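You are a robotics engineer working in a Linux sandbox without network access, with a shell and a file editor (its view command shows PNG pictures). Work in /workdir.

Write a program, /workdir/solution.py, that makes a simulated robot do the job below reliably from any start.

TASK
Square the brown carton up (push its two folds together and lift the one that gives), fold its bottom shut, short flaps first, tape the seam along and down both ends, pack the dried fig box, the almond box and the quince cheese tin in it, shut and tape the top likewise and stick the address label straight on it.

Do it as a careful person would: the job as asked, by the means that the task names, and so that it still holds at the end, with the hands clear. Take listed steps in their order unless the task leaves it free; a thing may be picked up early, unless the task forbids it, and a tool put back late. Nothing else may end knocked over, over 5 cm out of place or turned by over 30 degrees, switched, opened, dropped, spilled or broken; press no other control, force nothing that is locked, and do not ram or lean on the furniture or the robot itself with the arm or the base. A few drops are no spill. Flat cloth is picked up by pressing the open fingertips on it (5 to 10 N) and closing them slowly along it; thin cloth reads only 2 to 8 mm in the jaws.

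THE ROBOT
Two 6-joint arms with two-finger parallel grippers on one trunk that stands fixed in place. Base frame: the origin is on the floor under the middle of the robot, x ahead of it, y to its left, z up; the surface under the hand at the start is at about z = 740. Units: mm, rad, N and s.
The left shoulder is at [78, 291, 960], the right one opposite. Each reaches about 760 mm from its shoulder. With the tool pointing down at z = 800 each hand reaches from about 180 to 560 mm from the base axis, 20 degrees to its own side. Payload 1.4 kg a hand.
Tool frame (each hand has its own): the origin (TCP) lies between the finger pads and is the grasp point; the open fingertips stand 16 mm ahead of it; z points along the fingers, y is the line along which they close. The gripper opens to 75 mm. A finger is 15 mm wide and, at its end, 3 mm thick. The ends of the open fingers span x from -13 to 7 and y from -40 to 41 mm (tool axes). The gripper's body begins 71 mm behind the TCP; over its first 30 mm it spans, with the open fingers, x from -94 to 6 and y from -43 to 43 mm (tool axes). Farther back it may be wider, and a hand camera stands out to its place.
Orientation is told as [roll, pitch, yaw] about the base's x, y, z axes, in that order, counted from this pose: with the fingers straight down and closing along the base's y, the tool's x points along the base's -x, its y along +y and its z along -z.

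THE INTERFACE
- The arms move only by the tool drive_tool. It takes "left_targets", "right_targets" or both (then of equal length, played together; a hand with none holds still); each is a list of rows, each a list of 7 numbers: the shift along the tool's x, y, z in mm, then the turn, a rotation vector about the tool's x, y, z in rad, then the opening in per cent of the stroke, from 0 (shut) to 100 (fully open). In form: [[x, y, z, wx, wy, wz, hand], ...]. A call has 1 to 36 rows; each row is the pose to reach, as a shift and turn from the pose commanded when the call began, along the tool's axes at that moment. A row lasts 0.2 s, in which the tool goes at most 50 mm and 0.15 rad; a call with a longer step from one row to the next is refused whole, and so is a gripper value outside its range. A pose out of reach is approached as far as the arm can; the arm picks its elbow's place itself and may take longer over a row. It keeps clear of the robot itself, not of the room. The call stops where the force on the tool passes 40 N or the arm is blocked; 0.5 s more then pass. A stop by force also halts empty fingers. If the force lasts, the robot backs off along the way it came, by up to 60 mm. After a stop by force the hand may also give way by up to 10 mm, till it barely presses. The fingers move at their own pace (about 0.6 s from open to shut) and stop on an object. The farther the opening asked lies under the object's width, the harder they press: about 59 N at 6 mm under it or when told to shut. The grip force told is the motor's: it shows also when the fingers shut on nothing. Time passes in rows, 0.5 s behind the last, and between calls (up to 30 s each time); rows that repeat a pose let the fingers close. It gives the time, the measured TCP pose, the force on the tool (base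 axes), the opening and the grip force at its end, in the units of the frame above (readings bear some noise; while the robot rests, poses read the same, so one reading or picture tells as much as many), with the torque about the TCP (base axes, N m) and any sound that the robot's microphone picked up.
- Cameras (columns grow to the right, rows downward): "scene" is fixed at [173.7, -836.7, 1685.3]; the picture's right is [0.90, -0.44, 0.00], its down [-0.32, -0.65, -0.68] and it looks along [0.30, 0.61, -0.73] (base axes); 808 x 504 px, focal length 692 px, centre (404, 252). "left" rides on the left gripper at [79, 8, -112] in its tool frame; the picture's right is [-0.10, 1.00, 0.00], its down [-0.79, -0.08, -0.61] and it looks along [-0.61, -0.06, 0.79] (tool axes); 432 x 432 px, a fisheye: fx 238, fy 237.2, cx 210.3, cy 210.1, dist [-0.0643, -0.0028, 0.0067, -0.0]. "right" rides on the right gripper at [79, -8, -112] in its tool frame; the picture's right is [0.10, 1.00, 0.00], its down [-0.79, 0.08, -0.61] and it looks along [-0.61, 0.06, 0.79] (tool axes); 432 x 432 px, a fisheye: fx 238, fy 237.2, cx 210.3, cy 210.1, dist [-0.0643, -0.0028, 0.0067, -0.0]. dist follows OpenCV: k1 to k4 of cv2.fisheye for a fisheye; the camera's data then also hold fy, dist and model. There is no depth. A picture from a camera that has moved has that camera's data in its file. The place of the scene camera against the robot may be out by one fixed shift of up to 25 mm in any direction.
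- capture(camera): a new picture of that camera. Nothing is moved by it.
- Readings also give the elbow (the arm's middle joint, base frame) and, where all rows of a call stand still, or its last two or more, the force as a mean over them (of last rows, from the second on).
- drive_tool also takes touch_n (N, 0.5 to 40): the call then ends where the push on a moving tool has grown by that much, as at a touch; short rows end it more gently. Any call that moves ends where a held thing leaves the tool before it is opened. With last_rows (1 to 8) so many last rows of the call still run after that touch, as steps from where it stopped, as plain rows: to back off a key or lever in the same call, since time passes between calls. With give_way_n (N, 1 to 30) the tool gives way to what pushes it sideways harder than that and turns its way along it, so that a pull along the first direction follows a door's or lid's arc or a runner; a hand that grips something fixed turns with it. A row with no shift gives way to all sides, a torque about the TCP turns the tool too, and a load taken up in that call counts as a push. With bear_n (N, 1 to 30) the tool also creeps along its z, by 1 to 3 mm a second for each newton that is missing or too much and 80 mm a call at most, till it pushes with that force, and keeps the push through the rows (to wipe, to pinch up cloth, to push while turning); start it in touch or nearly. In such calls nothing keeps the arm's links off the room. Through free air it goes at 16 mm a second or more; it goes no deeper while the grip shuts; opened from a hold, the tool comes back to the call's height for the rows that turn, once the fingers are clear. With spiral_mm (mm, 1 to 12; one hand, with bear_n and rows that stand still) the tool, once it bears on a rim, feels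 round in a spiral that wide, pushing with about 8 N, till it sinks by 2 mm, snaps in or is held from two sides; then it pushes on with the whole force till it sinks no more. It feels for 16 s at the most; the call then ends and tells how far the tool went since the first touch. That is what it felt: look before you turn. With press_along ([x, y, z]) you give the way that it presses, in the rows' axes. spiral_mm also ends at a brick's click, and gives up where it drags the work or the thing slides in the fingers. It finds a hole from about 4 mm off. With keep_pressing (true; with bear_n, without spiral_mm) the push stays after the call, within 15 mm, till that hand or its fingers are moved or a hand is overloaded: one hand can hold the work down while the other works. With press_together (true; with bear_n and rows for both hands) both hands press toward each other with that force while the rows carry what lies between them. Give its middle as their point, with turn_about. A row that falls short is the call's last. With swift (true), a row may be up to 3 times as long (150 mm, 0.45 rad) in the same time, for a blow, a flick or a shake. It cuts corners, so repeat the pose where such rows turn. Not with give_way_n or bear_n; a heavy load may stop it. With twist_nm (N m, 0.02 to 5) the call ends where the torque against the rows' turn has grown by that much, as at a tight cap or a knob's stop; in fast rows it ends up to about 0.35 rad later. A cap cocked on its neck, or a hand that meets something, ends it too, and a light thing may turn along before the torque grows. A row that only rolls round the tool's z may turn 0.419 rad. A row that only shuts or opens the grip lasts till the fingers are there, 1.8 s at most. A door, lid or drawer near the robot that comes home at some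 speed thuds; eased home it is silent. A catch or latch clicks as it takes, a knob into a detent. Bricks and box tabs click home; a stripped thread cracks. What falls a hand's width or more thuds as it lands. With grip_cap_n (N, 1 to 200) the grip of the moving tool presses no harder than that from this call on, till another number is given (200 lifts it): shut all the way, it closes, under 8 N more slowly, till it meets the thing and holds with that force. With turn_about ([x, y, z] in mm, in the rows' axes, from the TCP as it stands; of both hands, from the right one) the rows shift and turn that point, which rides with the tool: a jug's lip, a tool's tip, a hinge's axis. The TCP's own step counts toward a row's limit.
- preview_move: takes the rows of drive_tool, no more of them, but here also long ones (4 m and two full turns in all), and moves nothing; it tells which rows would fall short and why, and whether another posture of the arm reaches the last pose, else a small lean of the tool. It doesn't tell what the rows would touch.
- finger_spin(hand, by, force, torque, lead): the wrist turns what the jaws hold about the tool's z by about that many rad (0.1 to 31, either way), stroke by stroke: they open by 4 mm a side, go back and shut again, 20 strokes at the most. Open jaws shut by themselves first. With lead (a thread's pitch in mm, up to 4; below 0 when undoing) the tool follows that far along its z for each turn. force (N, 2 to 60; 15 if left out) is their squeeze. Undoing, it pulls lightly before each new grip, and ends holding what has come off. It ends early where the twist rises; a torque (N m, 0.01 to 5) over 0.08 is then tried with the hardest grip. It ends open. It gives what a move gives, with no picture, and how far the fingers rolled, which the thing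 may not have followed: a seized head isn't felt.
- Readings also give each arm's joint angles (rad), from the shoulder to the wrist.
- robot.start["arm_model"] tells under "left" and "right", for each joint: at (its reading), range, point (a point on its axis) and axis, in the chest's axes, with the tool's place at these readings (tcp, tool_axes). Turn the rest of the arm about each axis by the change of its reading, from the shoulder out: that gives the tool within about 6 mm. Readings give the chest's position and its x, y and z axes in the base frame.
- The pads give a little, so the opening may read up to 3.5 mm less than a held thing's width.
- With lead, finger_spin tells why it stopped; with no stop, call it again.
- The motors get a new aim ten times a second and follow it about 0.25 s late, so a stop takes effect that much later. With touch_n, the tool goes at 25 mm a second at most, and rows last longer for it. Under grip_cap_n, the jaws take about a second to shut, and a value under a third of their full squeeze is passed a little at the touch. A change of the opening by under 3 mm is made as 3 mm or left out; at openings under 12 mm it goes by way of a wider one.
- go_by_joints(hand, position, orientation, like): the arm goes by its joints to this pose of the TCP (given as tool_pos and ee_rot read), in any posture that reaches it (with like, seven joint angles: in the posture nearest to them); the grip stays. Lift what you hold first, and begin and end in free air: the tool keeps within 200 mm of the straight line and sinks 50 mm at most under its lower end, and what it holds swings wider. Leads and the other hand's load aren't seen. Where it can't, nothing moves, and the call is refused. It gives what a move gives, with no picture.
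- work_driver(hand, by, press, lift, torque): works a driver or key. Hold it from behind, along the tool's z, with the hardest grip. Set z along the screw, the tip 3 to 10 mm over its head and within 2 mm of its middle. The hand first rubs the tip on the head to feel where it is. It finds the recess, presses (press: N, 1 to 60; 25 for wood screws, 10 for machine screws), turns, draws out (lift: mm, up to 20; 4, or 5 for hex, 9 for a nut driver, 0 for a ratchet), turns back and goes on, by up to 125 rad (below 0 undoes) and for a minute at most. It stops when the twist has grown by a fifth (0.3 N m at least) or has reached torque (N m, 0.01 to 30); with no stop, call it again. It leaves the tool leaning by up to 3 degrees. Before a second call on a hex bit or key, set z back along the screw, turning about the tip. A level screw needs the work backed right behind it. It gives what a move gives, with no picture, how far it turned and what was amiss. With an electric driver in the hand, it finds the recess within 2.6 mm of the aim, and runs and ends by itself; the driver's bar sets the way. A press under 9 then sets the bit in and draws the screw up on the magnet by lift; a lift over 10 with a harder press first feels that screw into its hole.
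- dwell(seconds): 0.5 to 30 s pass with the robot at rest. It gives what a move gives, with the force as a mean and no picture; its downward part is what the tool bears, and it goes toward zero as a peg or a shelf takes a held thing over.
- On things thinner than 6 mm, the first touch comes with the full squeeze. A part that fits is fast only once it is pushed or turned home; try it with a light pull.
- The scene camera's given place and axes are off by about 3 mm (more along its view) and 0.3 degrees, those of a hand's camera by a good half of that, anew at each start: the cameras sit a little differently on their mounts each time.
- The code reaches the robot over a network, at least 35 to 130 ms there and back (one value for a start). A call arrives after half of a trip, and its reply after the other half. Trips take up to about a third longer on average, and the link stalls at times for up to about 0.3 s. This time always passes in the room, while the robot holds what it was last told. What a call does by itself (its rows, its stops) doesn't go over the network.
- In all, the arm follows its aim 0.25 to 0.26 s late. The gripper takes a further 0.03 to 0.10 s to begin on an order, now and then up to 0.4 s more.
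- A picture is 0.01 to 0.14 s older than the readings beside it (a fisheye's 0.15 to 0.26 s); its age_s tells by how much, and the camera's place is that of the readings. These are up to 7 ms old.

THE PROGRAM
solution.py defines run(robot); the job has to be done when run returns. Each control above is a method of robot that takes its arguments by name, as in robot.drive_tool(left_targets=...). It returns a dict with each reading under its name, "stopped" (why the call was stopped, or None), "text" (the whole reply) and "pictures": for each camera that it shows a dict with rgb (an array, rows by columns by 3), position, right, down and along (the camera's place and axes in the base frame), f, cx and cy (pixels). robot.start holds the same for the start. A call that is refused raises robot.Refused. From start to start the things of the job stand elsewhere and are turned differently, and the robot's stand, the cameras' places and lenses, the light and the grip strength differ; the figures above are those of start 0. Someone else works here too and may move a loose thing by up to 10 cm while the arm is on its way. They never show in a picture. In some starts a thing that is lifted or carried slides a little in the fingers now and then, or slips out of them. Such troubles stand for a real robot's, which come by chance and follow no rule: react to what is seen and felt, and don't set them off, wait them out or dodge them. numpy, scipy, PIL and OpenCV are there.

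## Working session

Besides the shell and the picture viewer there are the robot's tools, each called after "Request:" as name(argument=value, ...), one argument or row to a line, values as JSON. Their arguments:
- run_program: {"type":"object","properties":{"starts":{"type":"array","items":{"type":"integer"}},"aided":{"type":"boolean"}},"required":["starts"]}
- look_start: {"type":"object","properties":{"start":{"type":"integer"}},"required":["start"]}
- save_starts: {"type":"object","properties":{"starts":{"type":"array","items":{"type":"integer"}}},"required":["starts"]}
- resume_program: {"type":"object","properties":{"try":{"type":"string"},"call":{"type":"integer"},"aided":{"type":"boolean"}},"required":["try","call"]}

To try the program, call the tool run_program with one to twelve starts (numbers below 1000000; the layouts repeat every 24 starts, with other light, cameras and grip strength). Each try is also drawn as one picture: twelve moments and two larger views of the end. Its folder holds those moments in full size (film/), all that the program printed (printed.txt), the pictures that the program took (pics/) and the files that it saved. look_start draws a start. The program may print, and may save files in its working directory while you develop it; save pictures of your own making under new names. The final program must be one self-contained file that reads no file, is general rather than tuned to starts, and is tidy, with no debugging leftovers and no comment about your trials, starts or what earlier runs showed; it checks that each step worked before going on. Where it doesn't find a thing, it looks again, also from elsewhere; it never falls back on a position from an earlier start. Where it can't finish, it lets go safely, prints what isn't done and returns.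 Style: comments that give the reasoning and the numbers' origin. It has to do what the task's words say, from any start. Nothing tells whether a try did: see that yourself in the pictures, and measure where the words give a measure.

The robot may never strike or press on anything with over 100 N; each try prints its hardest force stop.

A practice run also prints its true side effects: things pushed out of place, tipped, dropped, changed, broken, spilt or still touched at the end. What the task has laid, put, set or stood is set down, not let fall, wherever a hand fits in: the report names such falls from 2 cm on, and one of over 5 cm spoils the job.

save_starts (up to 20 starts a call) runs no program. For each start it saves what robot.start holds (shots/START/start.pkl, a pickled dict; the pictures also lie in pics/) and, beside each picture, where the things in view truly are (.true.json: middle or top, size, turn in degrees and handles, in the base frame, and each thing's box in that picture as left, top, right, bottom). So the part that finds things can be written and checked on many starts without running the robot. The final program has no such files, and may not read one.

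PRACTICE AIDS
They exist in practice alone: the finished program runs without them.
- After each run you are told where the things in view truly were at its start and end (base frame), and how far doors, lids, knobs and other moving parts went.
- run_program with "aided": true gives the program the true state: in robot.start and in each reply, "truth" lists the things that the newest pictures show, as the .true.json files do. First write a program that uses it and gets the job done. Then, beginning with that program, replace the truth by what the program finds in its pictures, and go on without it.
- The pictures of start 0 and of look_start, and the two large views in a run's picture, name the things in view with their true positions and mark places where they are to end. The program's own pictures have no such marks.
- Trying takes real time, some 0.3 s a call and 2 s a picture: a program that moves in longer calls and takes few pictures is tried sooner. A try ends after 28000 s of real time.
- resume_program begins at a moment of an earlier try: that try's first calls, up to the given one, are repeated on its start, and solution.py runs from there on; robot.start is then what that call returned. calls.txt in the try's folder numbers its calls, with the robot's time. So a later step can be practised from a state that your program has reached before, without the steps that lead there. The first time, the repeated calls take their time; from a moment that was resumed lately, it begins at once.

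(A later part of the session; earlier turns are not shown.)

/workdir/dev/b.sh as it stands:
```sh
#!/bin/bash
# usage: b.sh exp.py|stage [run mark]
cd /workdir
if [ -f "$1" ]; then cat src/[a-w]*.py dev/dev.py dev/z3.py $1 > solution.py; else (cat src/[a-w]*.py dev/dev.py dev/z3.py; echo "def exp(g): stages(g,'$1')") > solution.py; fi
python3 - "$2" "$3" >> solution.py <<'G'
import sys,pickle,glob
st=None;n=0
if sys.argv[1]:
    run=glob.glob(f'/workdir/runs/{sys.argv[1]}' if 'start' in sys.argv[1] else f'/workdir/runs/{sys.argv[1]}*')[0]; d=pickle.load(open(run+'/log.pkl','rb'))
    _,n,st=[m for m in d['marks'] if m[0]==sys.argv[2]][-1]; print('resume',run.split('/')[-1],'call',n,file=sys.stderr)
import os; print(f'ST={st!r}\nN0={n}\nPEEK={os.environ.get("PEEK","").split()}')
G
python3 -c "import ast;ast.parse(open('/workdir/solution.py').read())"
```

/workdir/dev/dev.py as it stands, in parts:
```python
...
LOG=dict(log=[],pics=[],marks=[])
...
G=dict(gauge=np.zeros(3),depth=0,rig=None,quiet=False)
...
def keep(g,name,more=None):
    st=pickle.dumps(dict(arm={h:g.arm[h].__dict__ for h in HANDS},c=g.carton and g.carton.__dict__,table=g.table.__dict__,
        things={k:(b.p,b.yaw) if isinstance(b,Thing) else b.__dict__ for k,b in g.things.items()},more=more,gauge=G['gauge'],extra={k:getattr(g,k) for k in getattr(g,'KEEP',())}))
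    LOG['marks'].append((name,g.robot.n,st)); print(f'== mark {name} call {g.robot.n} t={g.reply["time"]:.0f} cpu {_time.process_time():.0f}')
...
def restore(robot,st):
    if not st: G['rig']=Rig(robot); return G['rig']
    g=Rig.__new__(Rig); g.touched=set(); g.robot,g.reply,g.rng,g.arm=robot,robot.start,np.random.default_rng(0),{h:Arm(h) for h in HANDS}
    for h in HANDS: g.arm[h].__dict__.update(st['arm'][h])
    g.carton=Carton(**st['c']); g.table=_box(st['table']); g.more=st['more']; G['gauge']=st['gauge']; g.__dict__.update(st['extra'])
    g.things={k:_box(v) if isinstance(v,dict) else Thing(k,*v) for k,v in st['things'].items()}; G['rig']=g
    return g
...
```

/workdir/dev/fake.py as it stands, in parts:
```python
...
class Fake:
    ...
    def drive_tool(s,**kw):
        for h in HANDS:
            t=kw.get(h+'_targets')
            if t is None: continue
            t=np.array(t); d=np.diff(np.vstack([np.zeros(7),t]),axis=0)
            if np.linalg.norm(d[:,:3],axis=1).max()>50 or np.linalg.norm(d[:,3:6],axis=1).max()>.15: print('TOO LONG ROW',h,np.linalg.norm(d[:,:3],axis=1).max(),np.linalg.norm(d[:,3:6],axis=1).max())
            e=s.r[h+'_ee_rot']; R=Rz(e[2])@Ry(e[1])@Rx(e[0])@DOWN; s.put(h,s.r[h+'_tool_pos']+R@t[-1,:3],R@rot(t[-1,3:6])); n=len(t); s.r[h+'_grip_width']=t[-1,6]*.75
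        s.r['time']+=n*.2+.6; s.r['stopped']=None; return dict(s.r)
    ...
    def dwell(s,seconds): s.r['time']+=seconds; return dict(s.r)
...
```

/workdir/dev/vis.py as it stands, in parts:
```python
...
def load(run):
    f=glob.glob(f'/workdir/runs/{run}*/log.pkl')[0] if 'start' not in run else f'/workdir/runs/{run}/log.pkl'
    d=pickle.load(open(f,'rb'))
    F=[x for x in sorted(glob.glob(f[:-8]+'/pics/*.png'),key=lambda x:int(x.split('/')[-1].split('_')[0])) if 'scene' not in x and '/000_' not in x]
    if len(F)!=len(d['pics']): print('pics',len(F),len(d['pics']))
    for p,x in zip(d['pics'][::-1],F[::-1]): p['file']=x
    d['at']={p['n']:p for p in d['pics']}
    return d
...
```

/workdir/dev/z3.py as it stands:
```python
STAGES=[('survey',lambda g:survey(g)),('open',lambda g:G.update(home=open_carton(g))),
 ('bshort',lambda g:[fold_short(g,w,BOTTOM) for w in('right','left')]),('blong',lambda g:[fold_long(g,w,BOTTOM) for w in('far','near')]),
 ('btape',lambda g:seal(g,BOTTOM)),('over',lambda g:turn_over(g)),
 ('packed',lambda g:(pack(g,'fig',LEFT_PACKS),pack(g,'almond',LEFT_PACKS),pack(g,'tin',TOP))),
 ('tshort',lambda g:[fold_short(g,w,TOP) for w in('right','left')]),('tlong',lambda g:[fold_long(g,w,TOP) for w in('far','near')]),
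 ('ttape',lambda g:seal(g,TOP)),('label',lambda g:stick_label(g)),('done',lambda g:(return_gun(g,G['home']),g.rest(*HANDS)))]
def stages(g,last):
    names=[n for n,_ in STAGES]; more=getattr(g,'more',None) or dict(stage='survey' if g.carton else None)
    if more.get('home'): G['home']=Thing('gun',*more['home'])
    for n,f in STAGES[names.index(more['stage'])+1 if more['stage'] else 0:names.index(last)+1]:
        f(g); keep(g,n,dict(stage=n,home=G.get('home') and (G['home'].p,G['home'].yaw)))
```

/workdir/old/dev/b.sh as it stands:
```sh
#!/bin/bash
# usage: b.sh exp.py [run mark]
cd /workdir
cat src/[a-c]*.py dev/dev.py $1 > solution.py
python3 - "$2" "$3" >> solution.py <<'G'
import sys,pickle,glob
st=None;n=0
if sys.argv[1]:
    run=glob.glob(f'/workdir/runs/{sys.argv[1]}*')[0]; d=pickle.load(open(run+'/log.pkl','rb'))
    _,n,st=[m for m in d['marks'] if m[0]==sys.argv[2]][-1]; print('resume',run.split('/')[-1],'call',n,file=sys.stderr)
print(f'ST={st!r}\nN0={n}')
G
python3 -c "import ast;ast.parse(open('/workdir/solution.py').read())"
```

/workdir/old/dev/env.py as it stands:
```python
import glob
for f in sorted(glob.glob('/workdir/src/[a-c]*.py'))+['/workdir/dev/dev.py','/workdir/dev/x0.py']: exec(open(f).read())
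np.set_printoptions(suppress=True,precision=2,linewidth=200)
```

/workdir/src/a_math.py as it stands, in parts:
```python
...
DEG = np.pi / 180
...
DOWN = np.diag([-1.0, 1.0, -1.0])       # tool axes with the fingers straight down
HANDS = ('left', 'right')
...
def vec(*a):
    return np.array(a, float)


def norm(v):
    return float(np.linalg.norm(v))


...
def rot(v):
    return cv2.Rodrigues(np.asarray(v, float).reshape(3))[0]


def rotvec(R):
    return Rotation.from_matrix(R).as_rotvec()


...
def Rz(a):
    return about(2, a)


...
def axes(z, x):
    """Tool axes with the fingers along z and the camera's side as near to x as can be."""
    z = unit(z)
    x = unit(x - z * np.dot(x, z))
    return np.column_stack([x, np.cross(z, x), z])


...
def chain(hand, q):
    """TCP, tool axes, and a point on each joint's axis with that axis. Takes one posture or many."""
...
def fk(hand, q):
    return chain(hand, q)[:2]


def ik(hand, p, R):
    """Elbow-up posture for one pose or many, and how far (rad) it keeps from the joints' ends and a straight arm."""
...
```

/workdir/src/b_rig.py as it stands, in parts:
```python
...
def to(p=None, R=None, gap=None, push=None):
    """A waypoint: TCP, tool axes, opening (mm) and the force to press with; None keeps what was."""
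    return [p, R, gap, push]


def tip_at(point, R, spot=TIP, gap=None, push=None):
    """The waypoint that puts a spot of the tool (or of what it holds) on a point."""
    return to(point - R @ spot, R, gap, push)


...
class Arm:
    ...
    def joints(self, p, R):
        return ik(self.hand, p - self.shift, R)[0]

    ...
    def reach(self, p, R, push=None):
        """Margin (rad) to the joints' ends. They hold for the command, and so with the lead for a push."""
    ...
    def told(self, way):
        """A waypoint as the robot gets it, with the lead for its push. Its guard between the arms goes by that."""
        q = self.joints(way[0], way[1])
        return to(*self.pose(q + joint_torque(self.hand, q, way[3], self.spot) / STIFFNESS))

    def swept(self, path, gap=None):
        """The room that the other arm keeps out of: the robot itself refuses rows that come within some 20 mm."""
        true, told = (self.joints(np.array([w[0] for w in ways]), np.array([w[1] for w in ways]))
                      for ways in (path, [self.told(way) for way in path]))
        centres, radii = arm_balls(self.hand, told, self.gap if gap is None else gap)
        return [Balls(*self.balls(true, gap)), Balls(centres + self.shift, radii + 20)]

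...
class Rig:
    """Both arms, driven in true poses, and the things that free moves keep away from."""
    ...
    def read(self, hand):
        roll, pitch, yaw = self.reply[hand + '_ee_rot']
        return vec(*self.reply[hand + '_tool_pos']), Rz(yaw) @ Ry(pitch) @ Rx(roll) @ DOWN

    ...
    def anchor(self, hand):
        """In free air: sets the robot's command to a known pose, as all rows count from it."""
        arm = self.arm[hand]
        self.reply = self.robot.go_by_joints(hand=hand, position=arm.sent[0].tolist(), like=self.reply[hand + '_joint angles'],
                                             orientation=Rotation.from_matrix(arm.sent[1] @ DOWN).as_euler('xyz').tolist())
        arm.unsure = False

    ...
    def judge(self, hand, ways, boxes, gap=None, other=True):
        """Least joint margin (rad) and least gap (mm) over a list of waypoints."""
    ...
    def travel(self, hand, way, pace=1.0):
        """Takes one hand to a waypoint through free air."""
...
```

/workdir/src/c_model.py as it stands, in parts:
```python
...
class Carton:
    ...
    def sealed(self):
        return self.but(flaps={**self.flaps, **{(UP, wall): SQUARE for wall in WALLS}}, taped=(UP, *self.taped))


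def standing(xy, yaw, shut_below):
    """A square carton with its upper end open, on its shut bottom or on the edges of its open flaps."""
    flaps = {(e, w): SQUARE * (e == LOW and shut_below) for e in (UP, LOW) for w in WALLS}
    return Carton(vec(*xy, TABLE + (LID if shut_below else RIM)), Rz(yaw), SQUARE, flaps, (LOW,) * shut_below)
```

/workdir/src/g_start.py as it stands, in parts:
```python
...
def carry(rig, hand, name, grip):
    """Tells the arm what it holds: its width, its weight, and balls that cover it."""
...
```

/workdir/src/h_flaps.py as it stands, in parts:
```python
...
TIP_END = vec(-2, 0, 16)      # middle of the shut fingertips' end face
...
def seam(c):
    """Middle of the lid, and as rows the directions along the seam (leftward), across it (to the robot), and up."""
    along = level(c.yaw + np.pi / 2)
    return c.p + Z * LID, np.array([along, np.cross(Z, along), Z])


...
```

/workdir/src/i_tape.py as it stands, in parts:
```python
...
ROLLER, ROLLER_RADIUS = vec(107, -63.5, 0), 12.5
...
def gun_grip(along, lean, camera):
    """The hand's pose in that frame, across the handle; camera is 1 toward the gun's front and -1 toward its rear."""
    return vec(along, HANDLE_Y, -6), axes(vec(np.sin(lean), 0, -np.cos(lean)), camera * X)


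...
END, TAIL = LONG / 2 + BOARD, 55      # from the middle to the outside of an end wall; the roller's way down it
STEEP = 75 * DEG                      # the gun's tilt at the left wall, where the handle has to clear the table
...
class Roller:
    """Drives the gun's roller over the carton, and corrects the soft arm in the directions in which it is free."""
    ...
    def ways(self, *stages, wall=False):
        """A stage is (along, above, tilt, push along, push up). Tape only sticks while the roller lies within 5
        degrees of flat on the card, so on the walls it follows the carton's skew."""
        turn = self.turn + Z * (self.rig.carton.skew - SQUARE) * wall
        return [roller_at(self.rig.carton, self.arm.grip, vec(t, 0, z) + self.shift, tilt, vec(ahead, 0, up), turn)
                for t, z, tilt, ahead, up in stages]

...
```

```bash
cd /workdir && export OMP_NUM_THREADS=1 && dev/L 064_start7 'mark blong' 210 | head -24; dev/L 064_start1 'mark blong' 210 | head -60; grep -h "other arm" runs/*/log.txt | cut -c1-260 | sed -E 's/^ +//' | sort | uniq | head -20
```

```text
== mark blong call 243 t=573 cpu 24
tape ([442 -80] 7d) t=573 #243
 take right gun ([-80 -28 -6] R) t=573 #243
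 [#248] gun@[419 -587]34 err [-3.1 -3.6 -1.1] -0.2
 hold_shut t=598 #253
 [#256 l] c=[439 -75 870] yaw 4.6 skew 87 UP n47 l92 f39 r97 m148 s0.65 | err [2 -2 -1] [-0.1 0.2 -0. ] sk-0 1 -0 1 2
 lay_tape t=611 #262
 hold_beside (([423 190 1021] R . [0 1 -5]) ([420 227 1008] R . [0 0 0]) ([421 209 953] R . [0 -4 0]) ([419 242 953] R . [0 0 0])) t=656 #282
 choose l 0.61 (-35 -24d -20d 0d)
 >> #286 t=667 left hand out of reach, approached as far as the arm can : row 7 (row 7: the arm would meet the other arm; short by 5.0 mm and 0.017 rad)
 !!RETRY row 7 (row 7: the arm would meet the other arm; short by 5.0 mm and 0.017 rad)
 >> #287 t=670 left hand out of reach, approached as far as the arm can : row 12 (row 12: the arm would meet the other arm; short by 10.0 mm and 0.017 rad)
 >> #289 t=674 left hand out of reach, approached as far as the arm can : row 2 (row 2: the arm would meet the other arm; short by 10.0 mm and 0.017 rad)
 >> #290 t=675 right hand out of reach, approached as far as the arm can : row 3 (row 3: the arm would meet the other arm; short by 7.0 mm and 0.0 rad)
 choose l 0.81 (0d -15d -135d 1)
 [#295 l] NO FIT | true c=[428 -67 871] yaw -0.8 skew 87 UP n90 l92 f90 r94
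 choose l 0.29 (0d 0d 135d 1)
 >> #297 t=692 left hand out of reach, approached as far as the arm can : row 9 (row 9: the arm would meet the other arm; short by 14.0 mm and 0.14 rad)
 ~~~~~~~~~^^^^^^^^^^^^^^^^^^^^^^^^^^^^^^^^^^^^^^^^^^^^^^^^^^^^^^
 File "solution.py", line 2614, in w
 f(g,rows); fr=sys._getframe(1); who=[]
 ~^^^^^^^^
 File "solution.py", line 446, in play
 raise Retry(stopped)
== mark blong call 279 t=662 cpu 25
tape ([442 -80] 7d) t=662 #279
 take right gun ([-80 -28 -6] R) t=662 #279
 [#284] gun@[419 -588]34 err [-0.3 -2.4 -0.4] 0.5
 hold_shut t=689 #289
 [#292 l] NO FIT | true c=[463 -83 871] yaw 5.9 skew 88 UP n46 l89 f38 r93
 [#296 l] c=[445 -83 870] yaw 5.6 skew 87 UP n47 l88 f39 r95 m160 s0.59 | err [1 -2 -1] [-0. 0.2 -0.3] sk-1 0 -1 1 2
 lay_tape t=717 #305
 hold_beside (([424 183 1023] R . [0 1 -5]) ([420 219 1010] R . [0 0 0]) ([422 201 955] R . [0 -4 0]) ([419 234 955] R . [0 0 0])) t=763 #324
 choose l 0.74 (40 -30d 0d 0d)
 >> #343 t=803 heard : snap
put right gun@[419 -588]34 t=805 #344
 STOP #345 stopped in row 36 (right hand): the arm was blocked; the commanded pose is now the measured one
 !!RETRY stopped in row 36 (right hand): the arm was blocked; the commanded pose is now the measured one
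 [#349 l] NO FIT | true c=[461 -88 871] yaw 4.9 skew 88 UP n90 l90 f90 r93
 [#354 l] c=[445 -87 869] yaw 5.5 skew 88 UP n58 l90 f69 r90 m153 s0.82 | err [2 -1 -2] [-0.2 0.1 0.5] sk-0 -32 0 -21 -3
 [#359 l] NO FIT | true c=[461 -89 871] yaw 5.0 skew 88 UP n90 l90 f90 r93
 => far 72 (true 90) near 62 (true 90)
put right gun@[419 -588]34 t=846 #359
taped t=859 #367
 [#370 r] c=[442 -85 868] yaw 5.3 skew 88 UP n63 l90 f71 r90 m156 s0.59 | err [0 1 -3] [-0. 0.4 0.3] sk1 -27 0 -19 -3
tape ([442 -80] 7d) t=864 #370
 take right gun ([-80 -28 -6] R) t=864 #370
 [#374] gun@[420 -592]14 err [-0.9 -3.8 -0.5] -19.4
 !!RETRY the gun keeps being moved
 [#377 r] c=[443 -85 869] yaw 5.3 skew 88 UP n63 l90 f76 r90 m182 s0.65 | err [0 1 -3] [-0.1 0.5 0.4] sk0 -28 0 -14 -4
 choose r 0.02 ()
 park_gun t=879 #377
 take right gun ([-95 -28 -6] R) t=879 #377
 [#381] gun@[423 -591]33 err [1.2 -2.5 -0.6] -0.0
 !!RETRY the gun keeps being moved
 [#385 r] c=[442 -85 868] yaw 5.3 skew 88 UP n63 l90 f76 r89 m179 s0.68 | err [-1 1 -3] [0.1 0.6 0.4] sk0 -27 0 -14 -4
 take right gun ([-95 -28 -6] R) t=894 #385
 [#389] gun@[422 -591]33 err [0.9 -2.4 -0.1] 0.1
 put right gun@[418 -586]35 t=908 #392
 take right gun ([-80 -28 -6] R) t=916 #399
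 [#403] gun@[419 -587]32 err [-1.1 -3.4 -0.7] -0.6
 hold_shut t=938 #408
 [#411 l] NO FIT | true c=[461 -89 871] yaw 4.9 skew 88 UP n90 l90 f90 r?
 [#415 l] NO FIT | true c=[461 -89 871] yaw 4.9 skew 88 UP n90 l90 f90 r?
 [#420 l] c=[445 -87 870] yaw 5.5 skew 88 UP n61 l90 f74 r89 m169 s0.77 | err [3 -1 -1] [-0.3 0.3 0.6] sk0 -29 0 -16 -4
 lay_tape t=977 #428
 hold_beside (([422 177 1024] R . [0 1 -5]) ([418 213 1012] R . [0 0 0]) ([420 195 957] R . [0 -4 0]) ([417 228 957] R . [0 0 0])) t=1023 #447
 choose l 0.52 (15 -30d -10d 0d)
 >> #458 t=1044 right hand out of reach, approached as far as the arm can : row 2 (row 2: the arm would meet the other arm; short by 5.0 mm and 0.017 rad)
 !!RETRY row 2 (row 2: the arm would meet the other arm; short by 5.0 mm and 0.017 rad)
 [#464 l] NO FIT | true c=[462 -110 871] yaw 3.4 skew 88 UP n90 l90 f90 r93
 [#468 l] c=[447 -112 870] yaw 3.8 skew 87 UP n110 l90 f73 r89 m194 s0.60 | err [4 -3 -1] [-0.2 0.1 0.4] sk-1 20 0 -17 -4
 [#472 l] NO FIT | true c=[462 -110 871] yaw 3.4 skew 88 UP n90 l90 f90 r93
 => far 73 (true 90) near 110 (true 90)
 >> #474 t=1099 heard : snap
 hold_shut t=1102 #475
 [#478 l] NO FIT | true c=[462 -110 871] yaw 3.4 skew 88 UP n90 l90 f90 r93
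 [#482 l] NO FIT | true c=[462 -110 871] yaw 3.4 skew 88 UP n90 l90 f90 r93
 [#487 l] c=[445 -109 870] yaw 4.0 skew 87 UP n109 l90 f73 r89 m178 s0.59 | err [1 -1 -1] [-0.2 0.1 0.7] sk-0 19 0 -17 -4
 lay_tape t=1140 #494
 hold_beside (([432 155 1025] R . [0 1 -5]) ([430 192 1012] R . [0 0 0]) ([431 174 957] R . [0 -4 0]) ([428 207 957] R . [0 0 0])) t=1185 #512
 choose l 0.33 (-35 -16d -28d 60d)
 >> #517 t=1198 right hand out of reach, approached as far as the arm can : row 2 (row 2: the arm would meet the other arm; short by 9.0 mm and 0.035 rad)
 !!RETRY row 2 (row 2: the arm would meet the other arm; short by 9.0 mm and 0.035 rad)
!!RETRY row 2 (row 2: the arm would meet the other arm; short by 5.0 mm and 0.017 rad)
!!RETRY row 2 (row 2: the arm would meet the other arm; short by 9.0 mm and 0.035 rad)
!!RETRY row 7 (row 7: the arm would meet the other arm; short by 4.0 mm and 0.017 rad)
!!RETRY row 7 (row 7: the arm would meet the other arm; short by 5.0 mm and 0.017 rad)
<run_path>.Retry: row 9 (row 9: the arm would meet the other arm; short by 14.0 mm and 0.14 rad)
>> #181 t=403 left hand out of reach, approached as far as the arm can : row 11 (row 11: the arm would meet the other arm; short by 7.0 mm and 0.0 rad)
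>> #286 t=667 left hand out of reach, approached as far as the arm can : row 7 (row 7: the arm would meet the other arm; short by 5.0 mm and 0.017 rad)
>> #287 t=670 left hand out of reach, approached as far as the arm can : row 12 (row 12: the arm would meet the other arm; short by 10.0 mm and 0.017 rad)
>> #289 t=674 left hand out of reach, approached as far as the arm can : row 2 (row 2: the arm would meet the other arm; short by 10.0 mm and 0.017 rad)
>> #290 t=675 right hand out of reach, approached as far as the arm can : row 3 (row 3: the arm would meet the other arm; short by 7.0 mm and 0.0 rad)
>> #297 t=692 left hand out of reach, approached as far as the arm can : row 9 (row 9: the arm would meet the other arm; short by 14.0 mm and 0.14 rad)
>> #433 t=923 left hand out of reach, approached as far as the arm can : row 4 (row 4: the arm would meet the other arm; short by 7.0 mm and 0.017 rad)
>> #436 t=925 right hand out of reach, approached as far as the arm can : row 1 (row 1: the arm would meet the other arm; short by 14.0 mm and 0.017 rad)
>> #437 t=926 right hand out of reach, approached as far as the arm can : row 1 (row 1: the arm would meet the other arm; short by 7.0 mm and 0.0 rad)
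>> #438 t=927 right hand out of reach, approached as far as the arm can : row 1 (row 1: the arm would meet the other arm; short by 4.0 mm and 0.0 rad)
>> #455 t=947 left hand out of reach, approached as far as the arm can : row 7 (row 7: the arm would meet the other arm; short by 6.0 mm and 0.017 rad)
>> #457 t=948 right hand out of reach, approached as far as the arm can : row 1 (row 1: the arm would meet the other arm; short by 9.0 mm and 0.035 rad)
>> #458 t=1044 right hand out of reach, approached as far as the arm can : row 2 (row 2: the arm would meet the other arm; short by 5.0 mm and 0.017 rad)
>> #517 t=1198 right hand out of reach, approached as far as the arm can : row 2 (row 2: the arm would meet the other arm; short by 9.0 mm and 0.035 rad)
>> #575 t=1353 left hand out of reach, approached as far as the arm can : row 7 (row 7: the arm would meet the other arm; short by 4.0 mm and 0.017 rad)
```

```bash
cd /workdir && export OMP_NUM_THREADS=1 && cat > /tmp/e1.py <<'E'
def exp(g):
    G['quiet']=True
    g.carton=standing(vec(438,-70),5*DEG,False).sealed()
    arm=g.arm['right']; L=g.arm['left']; r=ROLLER_RADIUS; home=Roller(g).ways((-END-r-45,-TAIL,0,0,0))[0]
    Rig.after_stop=lambda *a:None
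    try: g.travel('right',to(home[0]+60*Z,home[1]))
    except Retry: g.anchor('right')
    q0=ik('right',*arm.sent)[0]; rng=np.random.default_rng(1); LOG['S']=S=[]
    for k in range(14):
        q=q0+vec(.012,.025,.025,.03,.02,.01)*rng.uniform(-1,1,6); arm.sent=fk('right',q); g.anchor('right')
        r_=g.robot.dwell(seconds=.5); g.reply=r_; lag=norm(arm.sent[0]-g.read('right')[0]); F=norm(r_['right_mean force'])
        out=[]
        for sw in (True,False):
            g.reply=g.robot.drive_tool(right_targets=[[0,0,0,0,0,0,0]],swift=sw); out.append(bool(g.reply['stopped']))
        print(f'lag {lag:.0f} F {F:.1f} excess {lag-25-4*F:.0f} blocked swift/plain',out)
    g.anchor('right')
    g.carton=None
    g.travel('left',to(vec(330,440,1280),axes(vec(1,.3,-.3),-Z),0))
    g.carton=standing(vec(438,-70),5*DEG,False).sealed()
    w=Roller(g).ways((END+r+10,0,STEEP,0,0))[0]
    try: g.travel('right',w)
    except Retry: g.anchor('right')
    keep(g,'wall')
    def rows(h,P):
        p0,R0=g.arm[h].sent; return [[*R0.T@(p-p0),*rotvec(R0.T@R),0] for p,R in P]
    R=rot(vec(0,-.4,0))@DOWN
    P=[(vec(450,250,1200),R),(vec(400,-50,1050),R),(vec(400,-50,900),R),(vec(450,250,1200),R),(vec(350,150,1000),R)]
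    x=g.robot.preview_move(left_targets=rows('left',P),right_targets=rows('right',[arm.sent]*5))
    print({k:v for k,v in x.items() if k!='pictures'})
E
dev/b.sh /tmp/e1.py 066_start4 taken
```

```text
resume 066_start4 call 73
```

Request:
resume_program(
  try="066_start4",
  call=73,
)

```text
start 4: the program ran to its end; ended at 193 s after 62 calls; force stops 0; side effects: parcel gun is still touched; picture: runs/070_start4/film.png
truly, at the start (base frame, mm): dried fig box middle [434.0, 231.0, 758.0], turned 115.0 degrees; brown carton inside top [345.0, 7.0, 818.0], turned -105.0 degrees; almond box middle [365.0, 349.0, 757.0], turned 23.0 degrees; quince cheese tin middle [297.0, -309.0, 762.0], turned -113.0 degrees; address label middle [572.0, 267.0, 815.0], turned -70.0 degrees; brown carton back wall middle [355.0, -151.0, 751.0], turned to 178.0 degrees (shut 90.0, open 0.0); brown carton back bottom flap middle [264.0, -127.0, 751.0], turned to 0.0 degrees (shut 90.0, open 0.0); brown carton right wall middle [347.0, -180.0, 744.0], turned to 2.0 degrees (shut 90.0, open 0.0); brown carton right bottom flap middle [260.0, -157.0, 744.0], turned to -0.0 degrees (shut 90.0, open 0.0); brown carton back top flap middle [446.0, -175.0, 751.0], turned to 0.0 degrees (shut 90.0, open 0.0); brown carton right top flap middle [434.0, -203.0, 744.0], turned to -0.0 degrees (shut 90.0, open 0.0); brown carton front bottom flap middle [302.0, 18.0, 742.0], turned to 0.0 degrees (shut 90.0, open 0.0); brown carton left wall middle [401.0, 23.0, 748.0], turned to 2.0 degrees (shut 90.0, open 0.0); brown carton left bottom flap middle [314.0, 46.0, 748.0], turned to 0.0 degrees (shut 90.0, open 0.0); brown carton front top flap middle [484.0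, -30.0, 742.0], turned to 0.0 degrees (shut 90.0, open 0.0); brown carton left top flap middle [488.0, 0.0, 748.0], turned to 0.0 degrees (shut 90.0, open 0.0)
truly, at the end (base frame, mm): brown carton middle [393.0, -6.0, 742.0], turned -105.0 degrees; dried fig box middle [434.0, 231.0, 758.0], turned 115.0 degrees; brown carton inside top [345.0, 7.0, 818.0], turned -105.0 degrees; almond box middle [365.0, 349.0, 757.0], turned 23.0 degrees; quince cheese tin middle [297.0, -309.0, 762.0], turned -113.0 degrees; address label middle [572.0, 267.0, 815.0], turned -70.0 degrees; red tape gun middle [432.0, 194.0, 1018.0], turned -83.0 degrees; label feeder middle [596.0, 276.0, 777.0], turned -70.0 degrees; brown carton left wall middle [401.0, 23.0, 748.0], turned to 2.0 degrees (shut 90.0, open 0.0); brown carton left bottom flap middle [314.0, 46.0, 748.0], turned to 0.0 degrees (shut 90.0, open 0.0); brown carton left top flap middle [488.0, 0.0, 748.0], turned to 0.0 degrees (shut 90.0, open 0.0); brown carton front bottom flap middle [302.0, 18.0, 742.0], turned to 0.0 degrees (shut 90.0, open 0.0); brown carton front top flap middle [484.0, -30.0, 742.0], turned to 0.0 degrees (shut 90.0, open 0.0); leaflet middle [793.0, 45.0, 873.0], turned -88.0 degrees
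truly, parts that move: brown carton back wall turns from 90 (shut) to 0 (open) degrees: 178 at the start, 178 to 178 on the way, 178 at the end; brown carton back bottom flap turns from 90 (shut) to 0 (open) degrees: 0 at the start, 0 to 0 on the way, 0 at the end; brown carton right wall turns from 90 (shut) to 0 (open) degrees: 2 at the start, 2 to 2 on the way, 2 at the end; brown carton right bottom flap turns from 90 (shut) to 0 (open) degrees: -0 at the start, -0 to -0 on the way, -0 at the end; brown carton back top flap turns from 90 (shut) to 0 (open) degrees: 0 at the start, 0 to 0 on the way, 0 at the end; brown carton right top flap turns from 90 (shut) to 0 (open) degrees: -0 at the start, -0 to -0 on the way, -0 at the end; brown carton front bottom flap turns from 90 (shut) to 0 (open) degrees: 0 at the start, 0 to 0 on the way, 0 at the end; brown carton left wall turns from 90 (shut) to 0 (open) degrees: 2 at the start, 2 to 2 on the way, 2 at the end
```

```bash
cd /workdir && grep -v STOP runs/070_start4/log.txt | cut -c1-1500
```

```text
lag 44 F 5.7 excess -4 blocked swift/plain [False, False]
lag 46 F 5.6 excess -1 blocked swift/plain [True, True]
lag 56 F 6.7 excess 5 blocked swift/plain [True, False]
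lag 49 F 5.7 excess 1 blocked swift/plain [True, False]
lag 51 F 5.8 excess 3 blocked swift/plain [True, False]
lag 55 F 5.5 excess 8 blocked swift/plain [True, False]
lag 50 F 5.7 excess 2 blocked swift/plain [True, False]
lag 52 F 6.3 excess 2 blocked swift/plain [True, False]
lag 50 F 5.6 excess 3 blocked swift/plain [True, False]
lag 55 F 6.3 excess 5 blocked swift/plain [True, False]
lag 54 F 5.8 excess 6 blocked swift/plain [True, False]
lag 51 F 6.2 excess 1 blocked swift/plain [True, False]
lag 54 F 6.7 excess 3 blocked swift/plain [True, False]
lag 52 F 6.0 excess 3 blocked swift/plain [True, False]
== mark wall call 134 t=193 cpu 1
   >> #135 t=193 left hand would fall short : row 1, 2, 3, 4, 5 (row 1: joint 4 at its end (1 is at the shoulder); short by 111.0 mm and 0.436 rad; no clear posture reaches the last pose from here)
{'stopped': None, 'text': 'left hand would fall short: row 1, 2, 3, 4, 5 (row 1: joint 4 at its end (1 is at the shoulder); short by 111.0 mm and 0.436 rad; no clear posture reaches the last pose from here)', 'left hand would fall short': 'row 1, 2, 3, 4, 5 (row 1: joint 4 at its end (1 is at the shoulder); short by 111.0 mm and 0.436 rad; no clear posture reaches the last pose from here)'}
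END t=193 calls 135 cpu 1
```

```bash
cd /workdir && export OMP_NUM_THREADS=1 && cat dev/env.py; cat > /tmp/a.py <<'E'
exec(open('/workdir/dev/vis.py').read())
np.set_printoptions(precision=2,suppress=True,linewidth=200)
class R0: pass
d=pickle.load(open('runs/064_start7/log.pkl','rb')); st=pickle.loads([m for m in d['marks'] if m[0]=='blong'][0][2])
rb=R0(); rb.start={}; g=restore(rb,st); print({h:(g.arm[h].shift,g.arm[h].offset/DEG) for h in HANDS})
r=ROLLER_RADIUS
for place in ((vec(442,-80),7*DEG),):
  g.carton=standing(*place,False).sealed(); carry(g,'right','gun',gun_grip(-80,-14*DEG,1)); L=g.arm['left']; L.spot=TIP_END
  path=Roller(g).ways((END - 14, r, STEEP, 1, -5), (END + r + 10, 0, STEEP, 0, 0), (END + r - 8, -TAIL, STEEP, -4.5, 0),(END + r + 25, -TAIL, STEEP, 0, 0))
  for w in path: print(np.round(chain('right',g.arm['right'].joints(w[0],w[1]))[2][2:5]).astype(int).tolist(),np.round(w[0]))
  sw=g.arm['right'].swept(path); middle,(along,across,_)=seam(g.carton)
  def way(at,ac,back,aside,roll,height=0.,down=0.):
    return tip_at(middle + along * at + across * ac + Z * height, rot(vec(aside, back, 0)) @ Rz(roll) @ DOWN,TIP_END, 0, -down * Z)
  for ac in (60,30,-30,-60):
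    for at in (-90,-50,0,50,85):
        best=(-1e3,)
        for back,aside,roll in product(range(-32,33,8),range(-32,33,8),range(-150,181,30)):
            if np.hypot(back,aside)>33: continue
            o=(at,ac,back*DEG,aside*DEG,roll*DEG); W=[way(*o,25),way(*o,0,13)]
            re=L.reach(np.array([w[0] for w in W]),np.array([w[1] for w in W]),np.array([w[3] for w in W]))
            if re<.12: continue
            c=g.judge('left',W+[L.told(way(*o,-2,13))],sw,0,False)[1]
            best=max(best,(c,re,back,aside,roll))
        print(ac,at,np.round(best,2))
E
python3 /tmp/a.py
```

```text
import glob
for f in sorted(glob.glob('/workdir/src/[a-w]*.py'))+['/workdir/dev/dev.py']: exec(open(f).read())
np.set_printoptions(suppress=True,precision=2,linewidth=200)
{'left': (array([-2.95, -0.16,  0.16]), array([-0.23,  0.23,  0.33,  0.02, -0.12,  1.53])), 'right': (array([2.95, 0.16, 0.5 ]), array([-0.42,  0.12,  0.62,  1.1 , -0.97, -1.62]))}
[[136, -105, 1144], [215, 98, 1017], [242, 166, 1024]] [ 416.  185. 1023.]
[[138, -80, 1116], [213, 133, 1004], [237, 202, 1011]] [ 411.  221. 1011.]
[[144, -73, 1102], [214, 115, 949], [240, 185, 956]] [413. 203. 956.]
[[142, -58, 1078], [212, 148, 949], [236, 217, 956]] [409. 236. 956.]
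60 -90 [-11.72   0.14 -24.   -16.    60.  ]
60 -50 [  2.61   0.18 -24.   -16.    60.  ]
60 0 [   3.23    0.36   -8.    -16.   -150.  ]
60 50 [  4.95   0.4  -32.     8.    30.  ]
60 85 [   0.76    0.34  -16.      0.   -120.  ]
30 -90 [ -23.01    0.37   -8.    -32.   -150.  ]
30 -50 [ -5.67   0.2  -32.    -8.    60.  ]
30 0 [   1.72    0.33  -16.    -16.   -150.  ]
30 50 [   0.5    0.3  -16.     0.  -150. ]
30 85 [  -2.97    0.21  -16.      8.   -150.  ]
-30 -90 [-1000.]
-30 -50 [ -34.68    0.27  -24.    -16.   -150.  ]
-30 0 [  -8.76    0.25  -32.     -8.   -150.  ]
-30 50 [  -1.84    0.22  -32.      0.   -150.  ]
-30 85 [ -13.87    0.22  -24.      8.   -150.  ]
-60 -90 [-1000.]
-60 -50 [-1000.]
-60 0 [ -23.41    0.2   -32.     -8.   -150.  ]
-60 50 [  -6.36    0.14  -32.     -8.   -150.  ]
-60 85 [ -15.27    0.16  -32.      8.   -150.  ]
```

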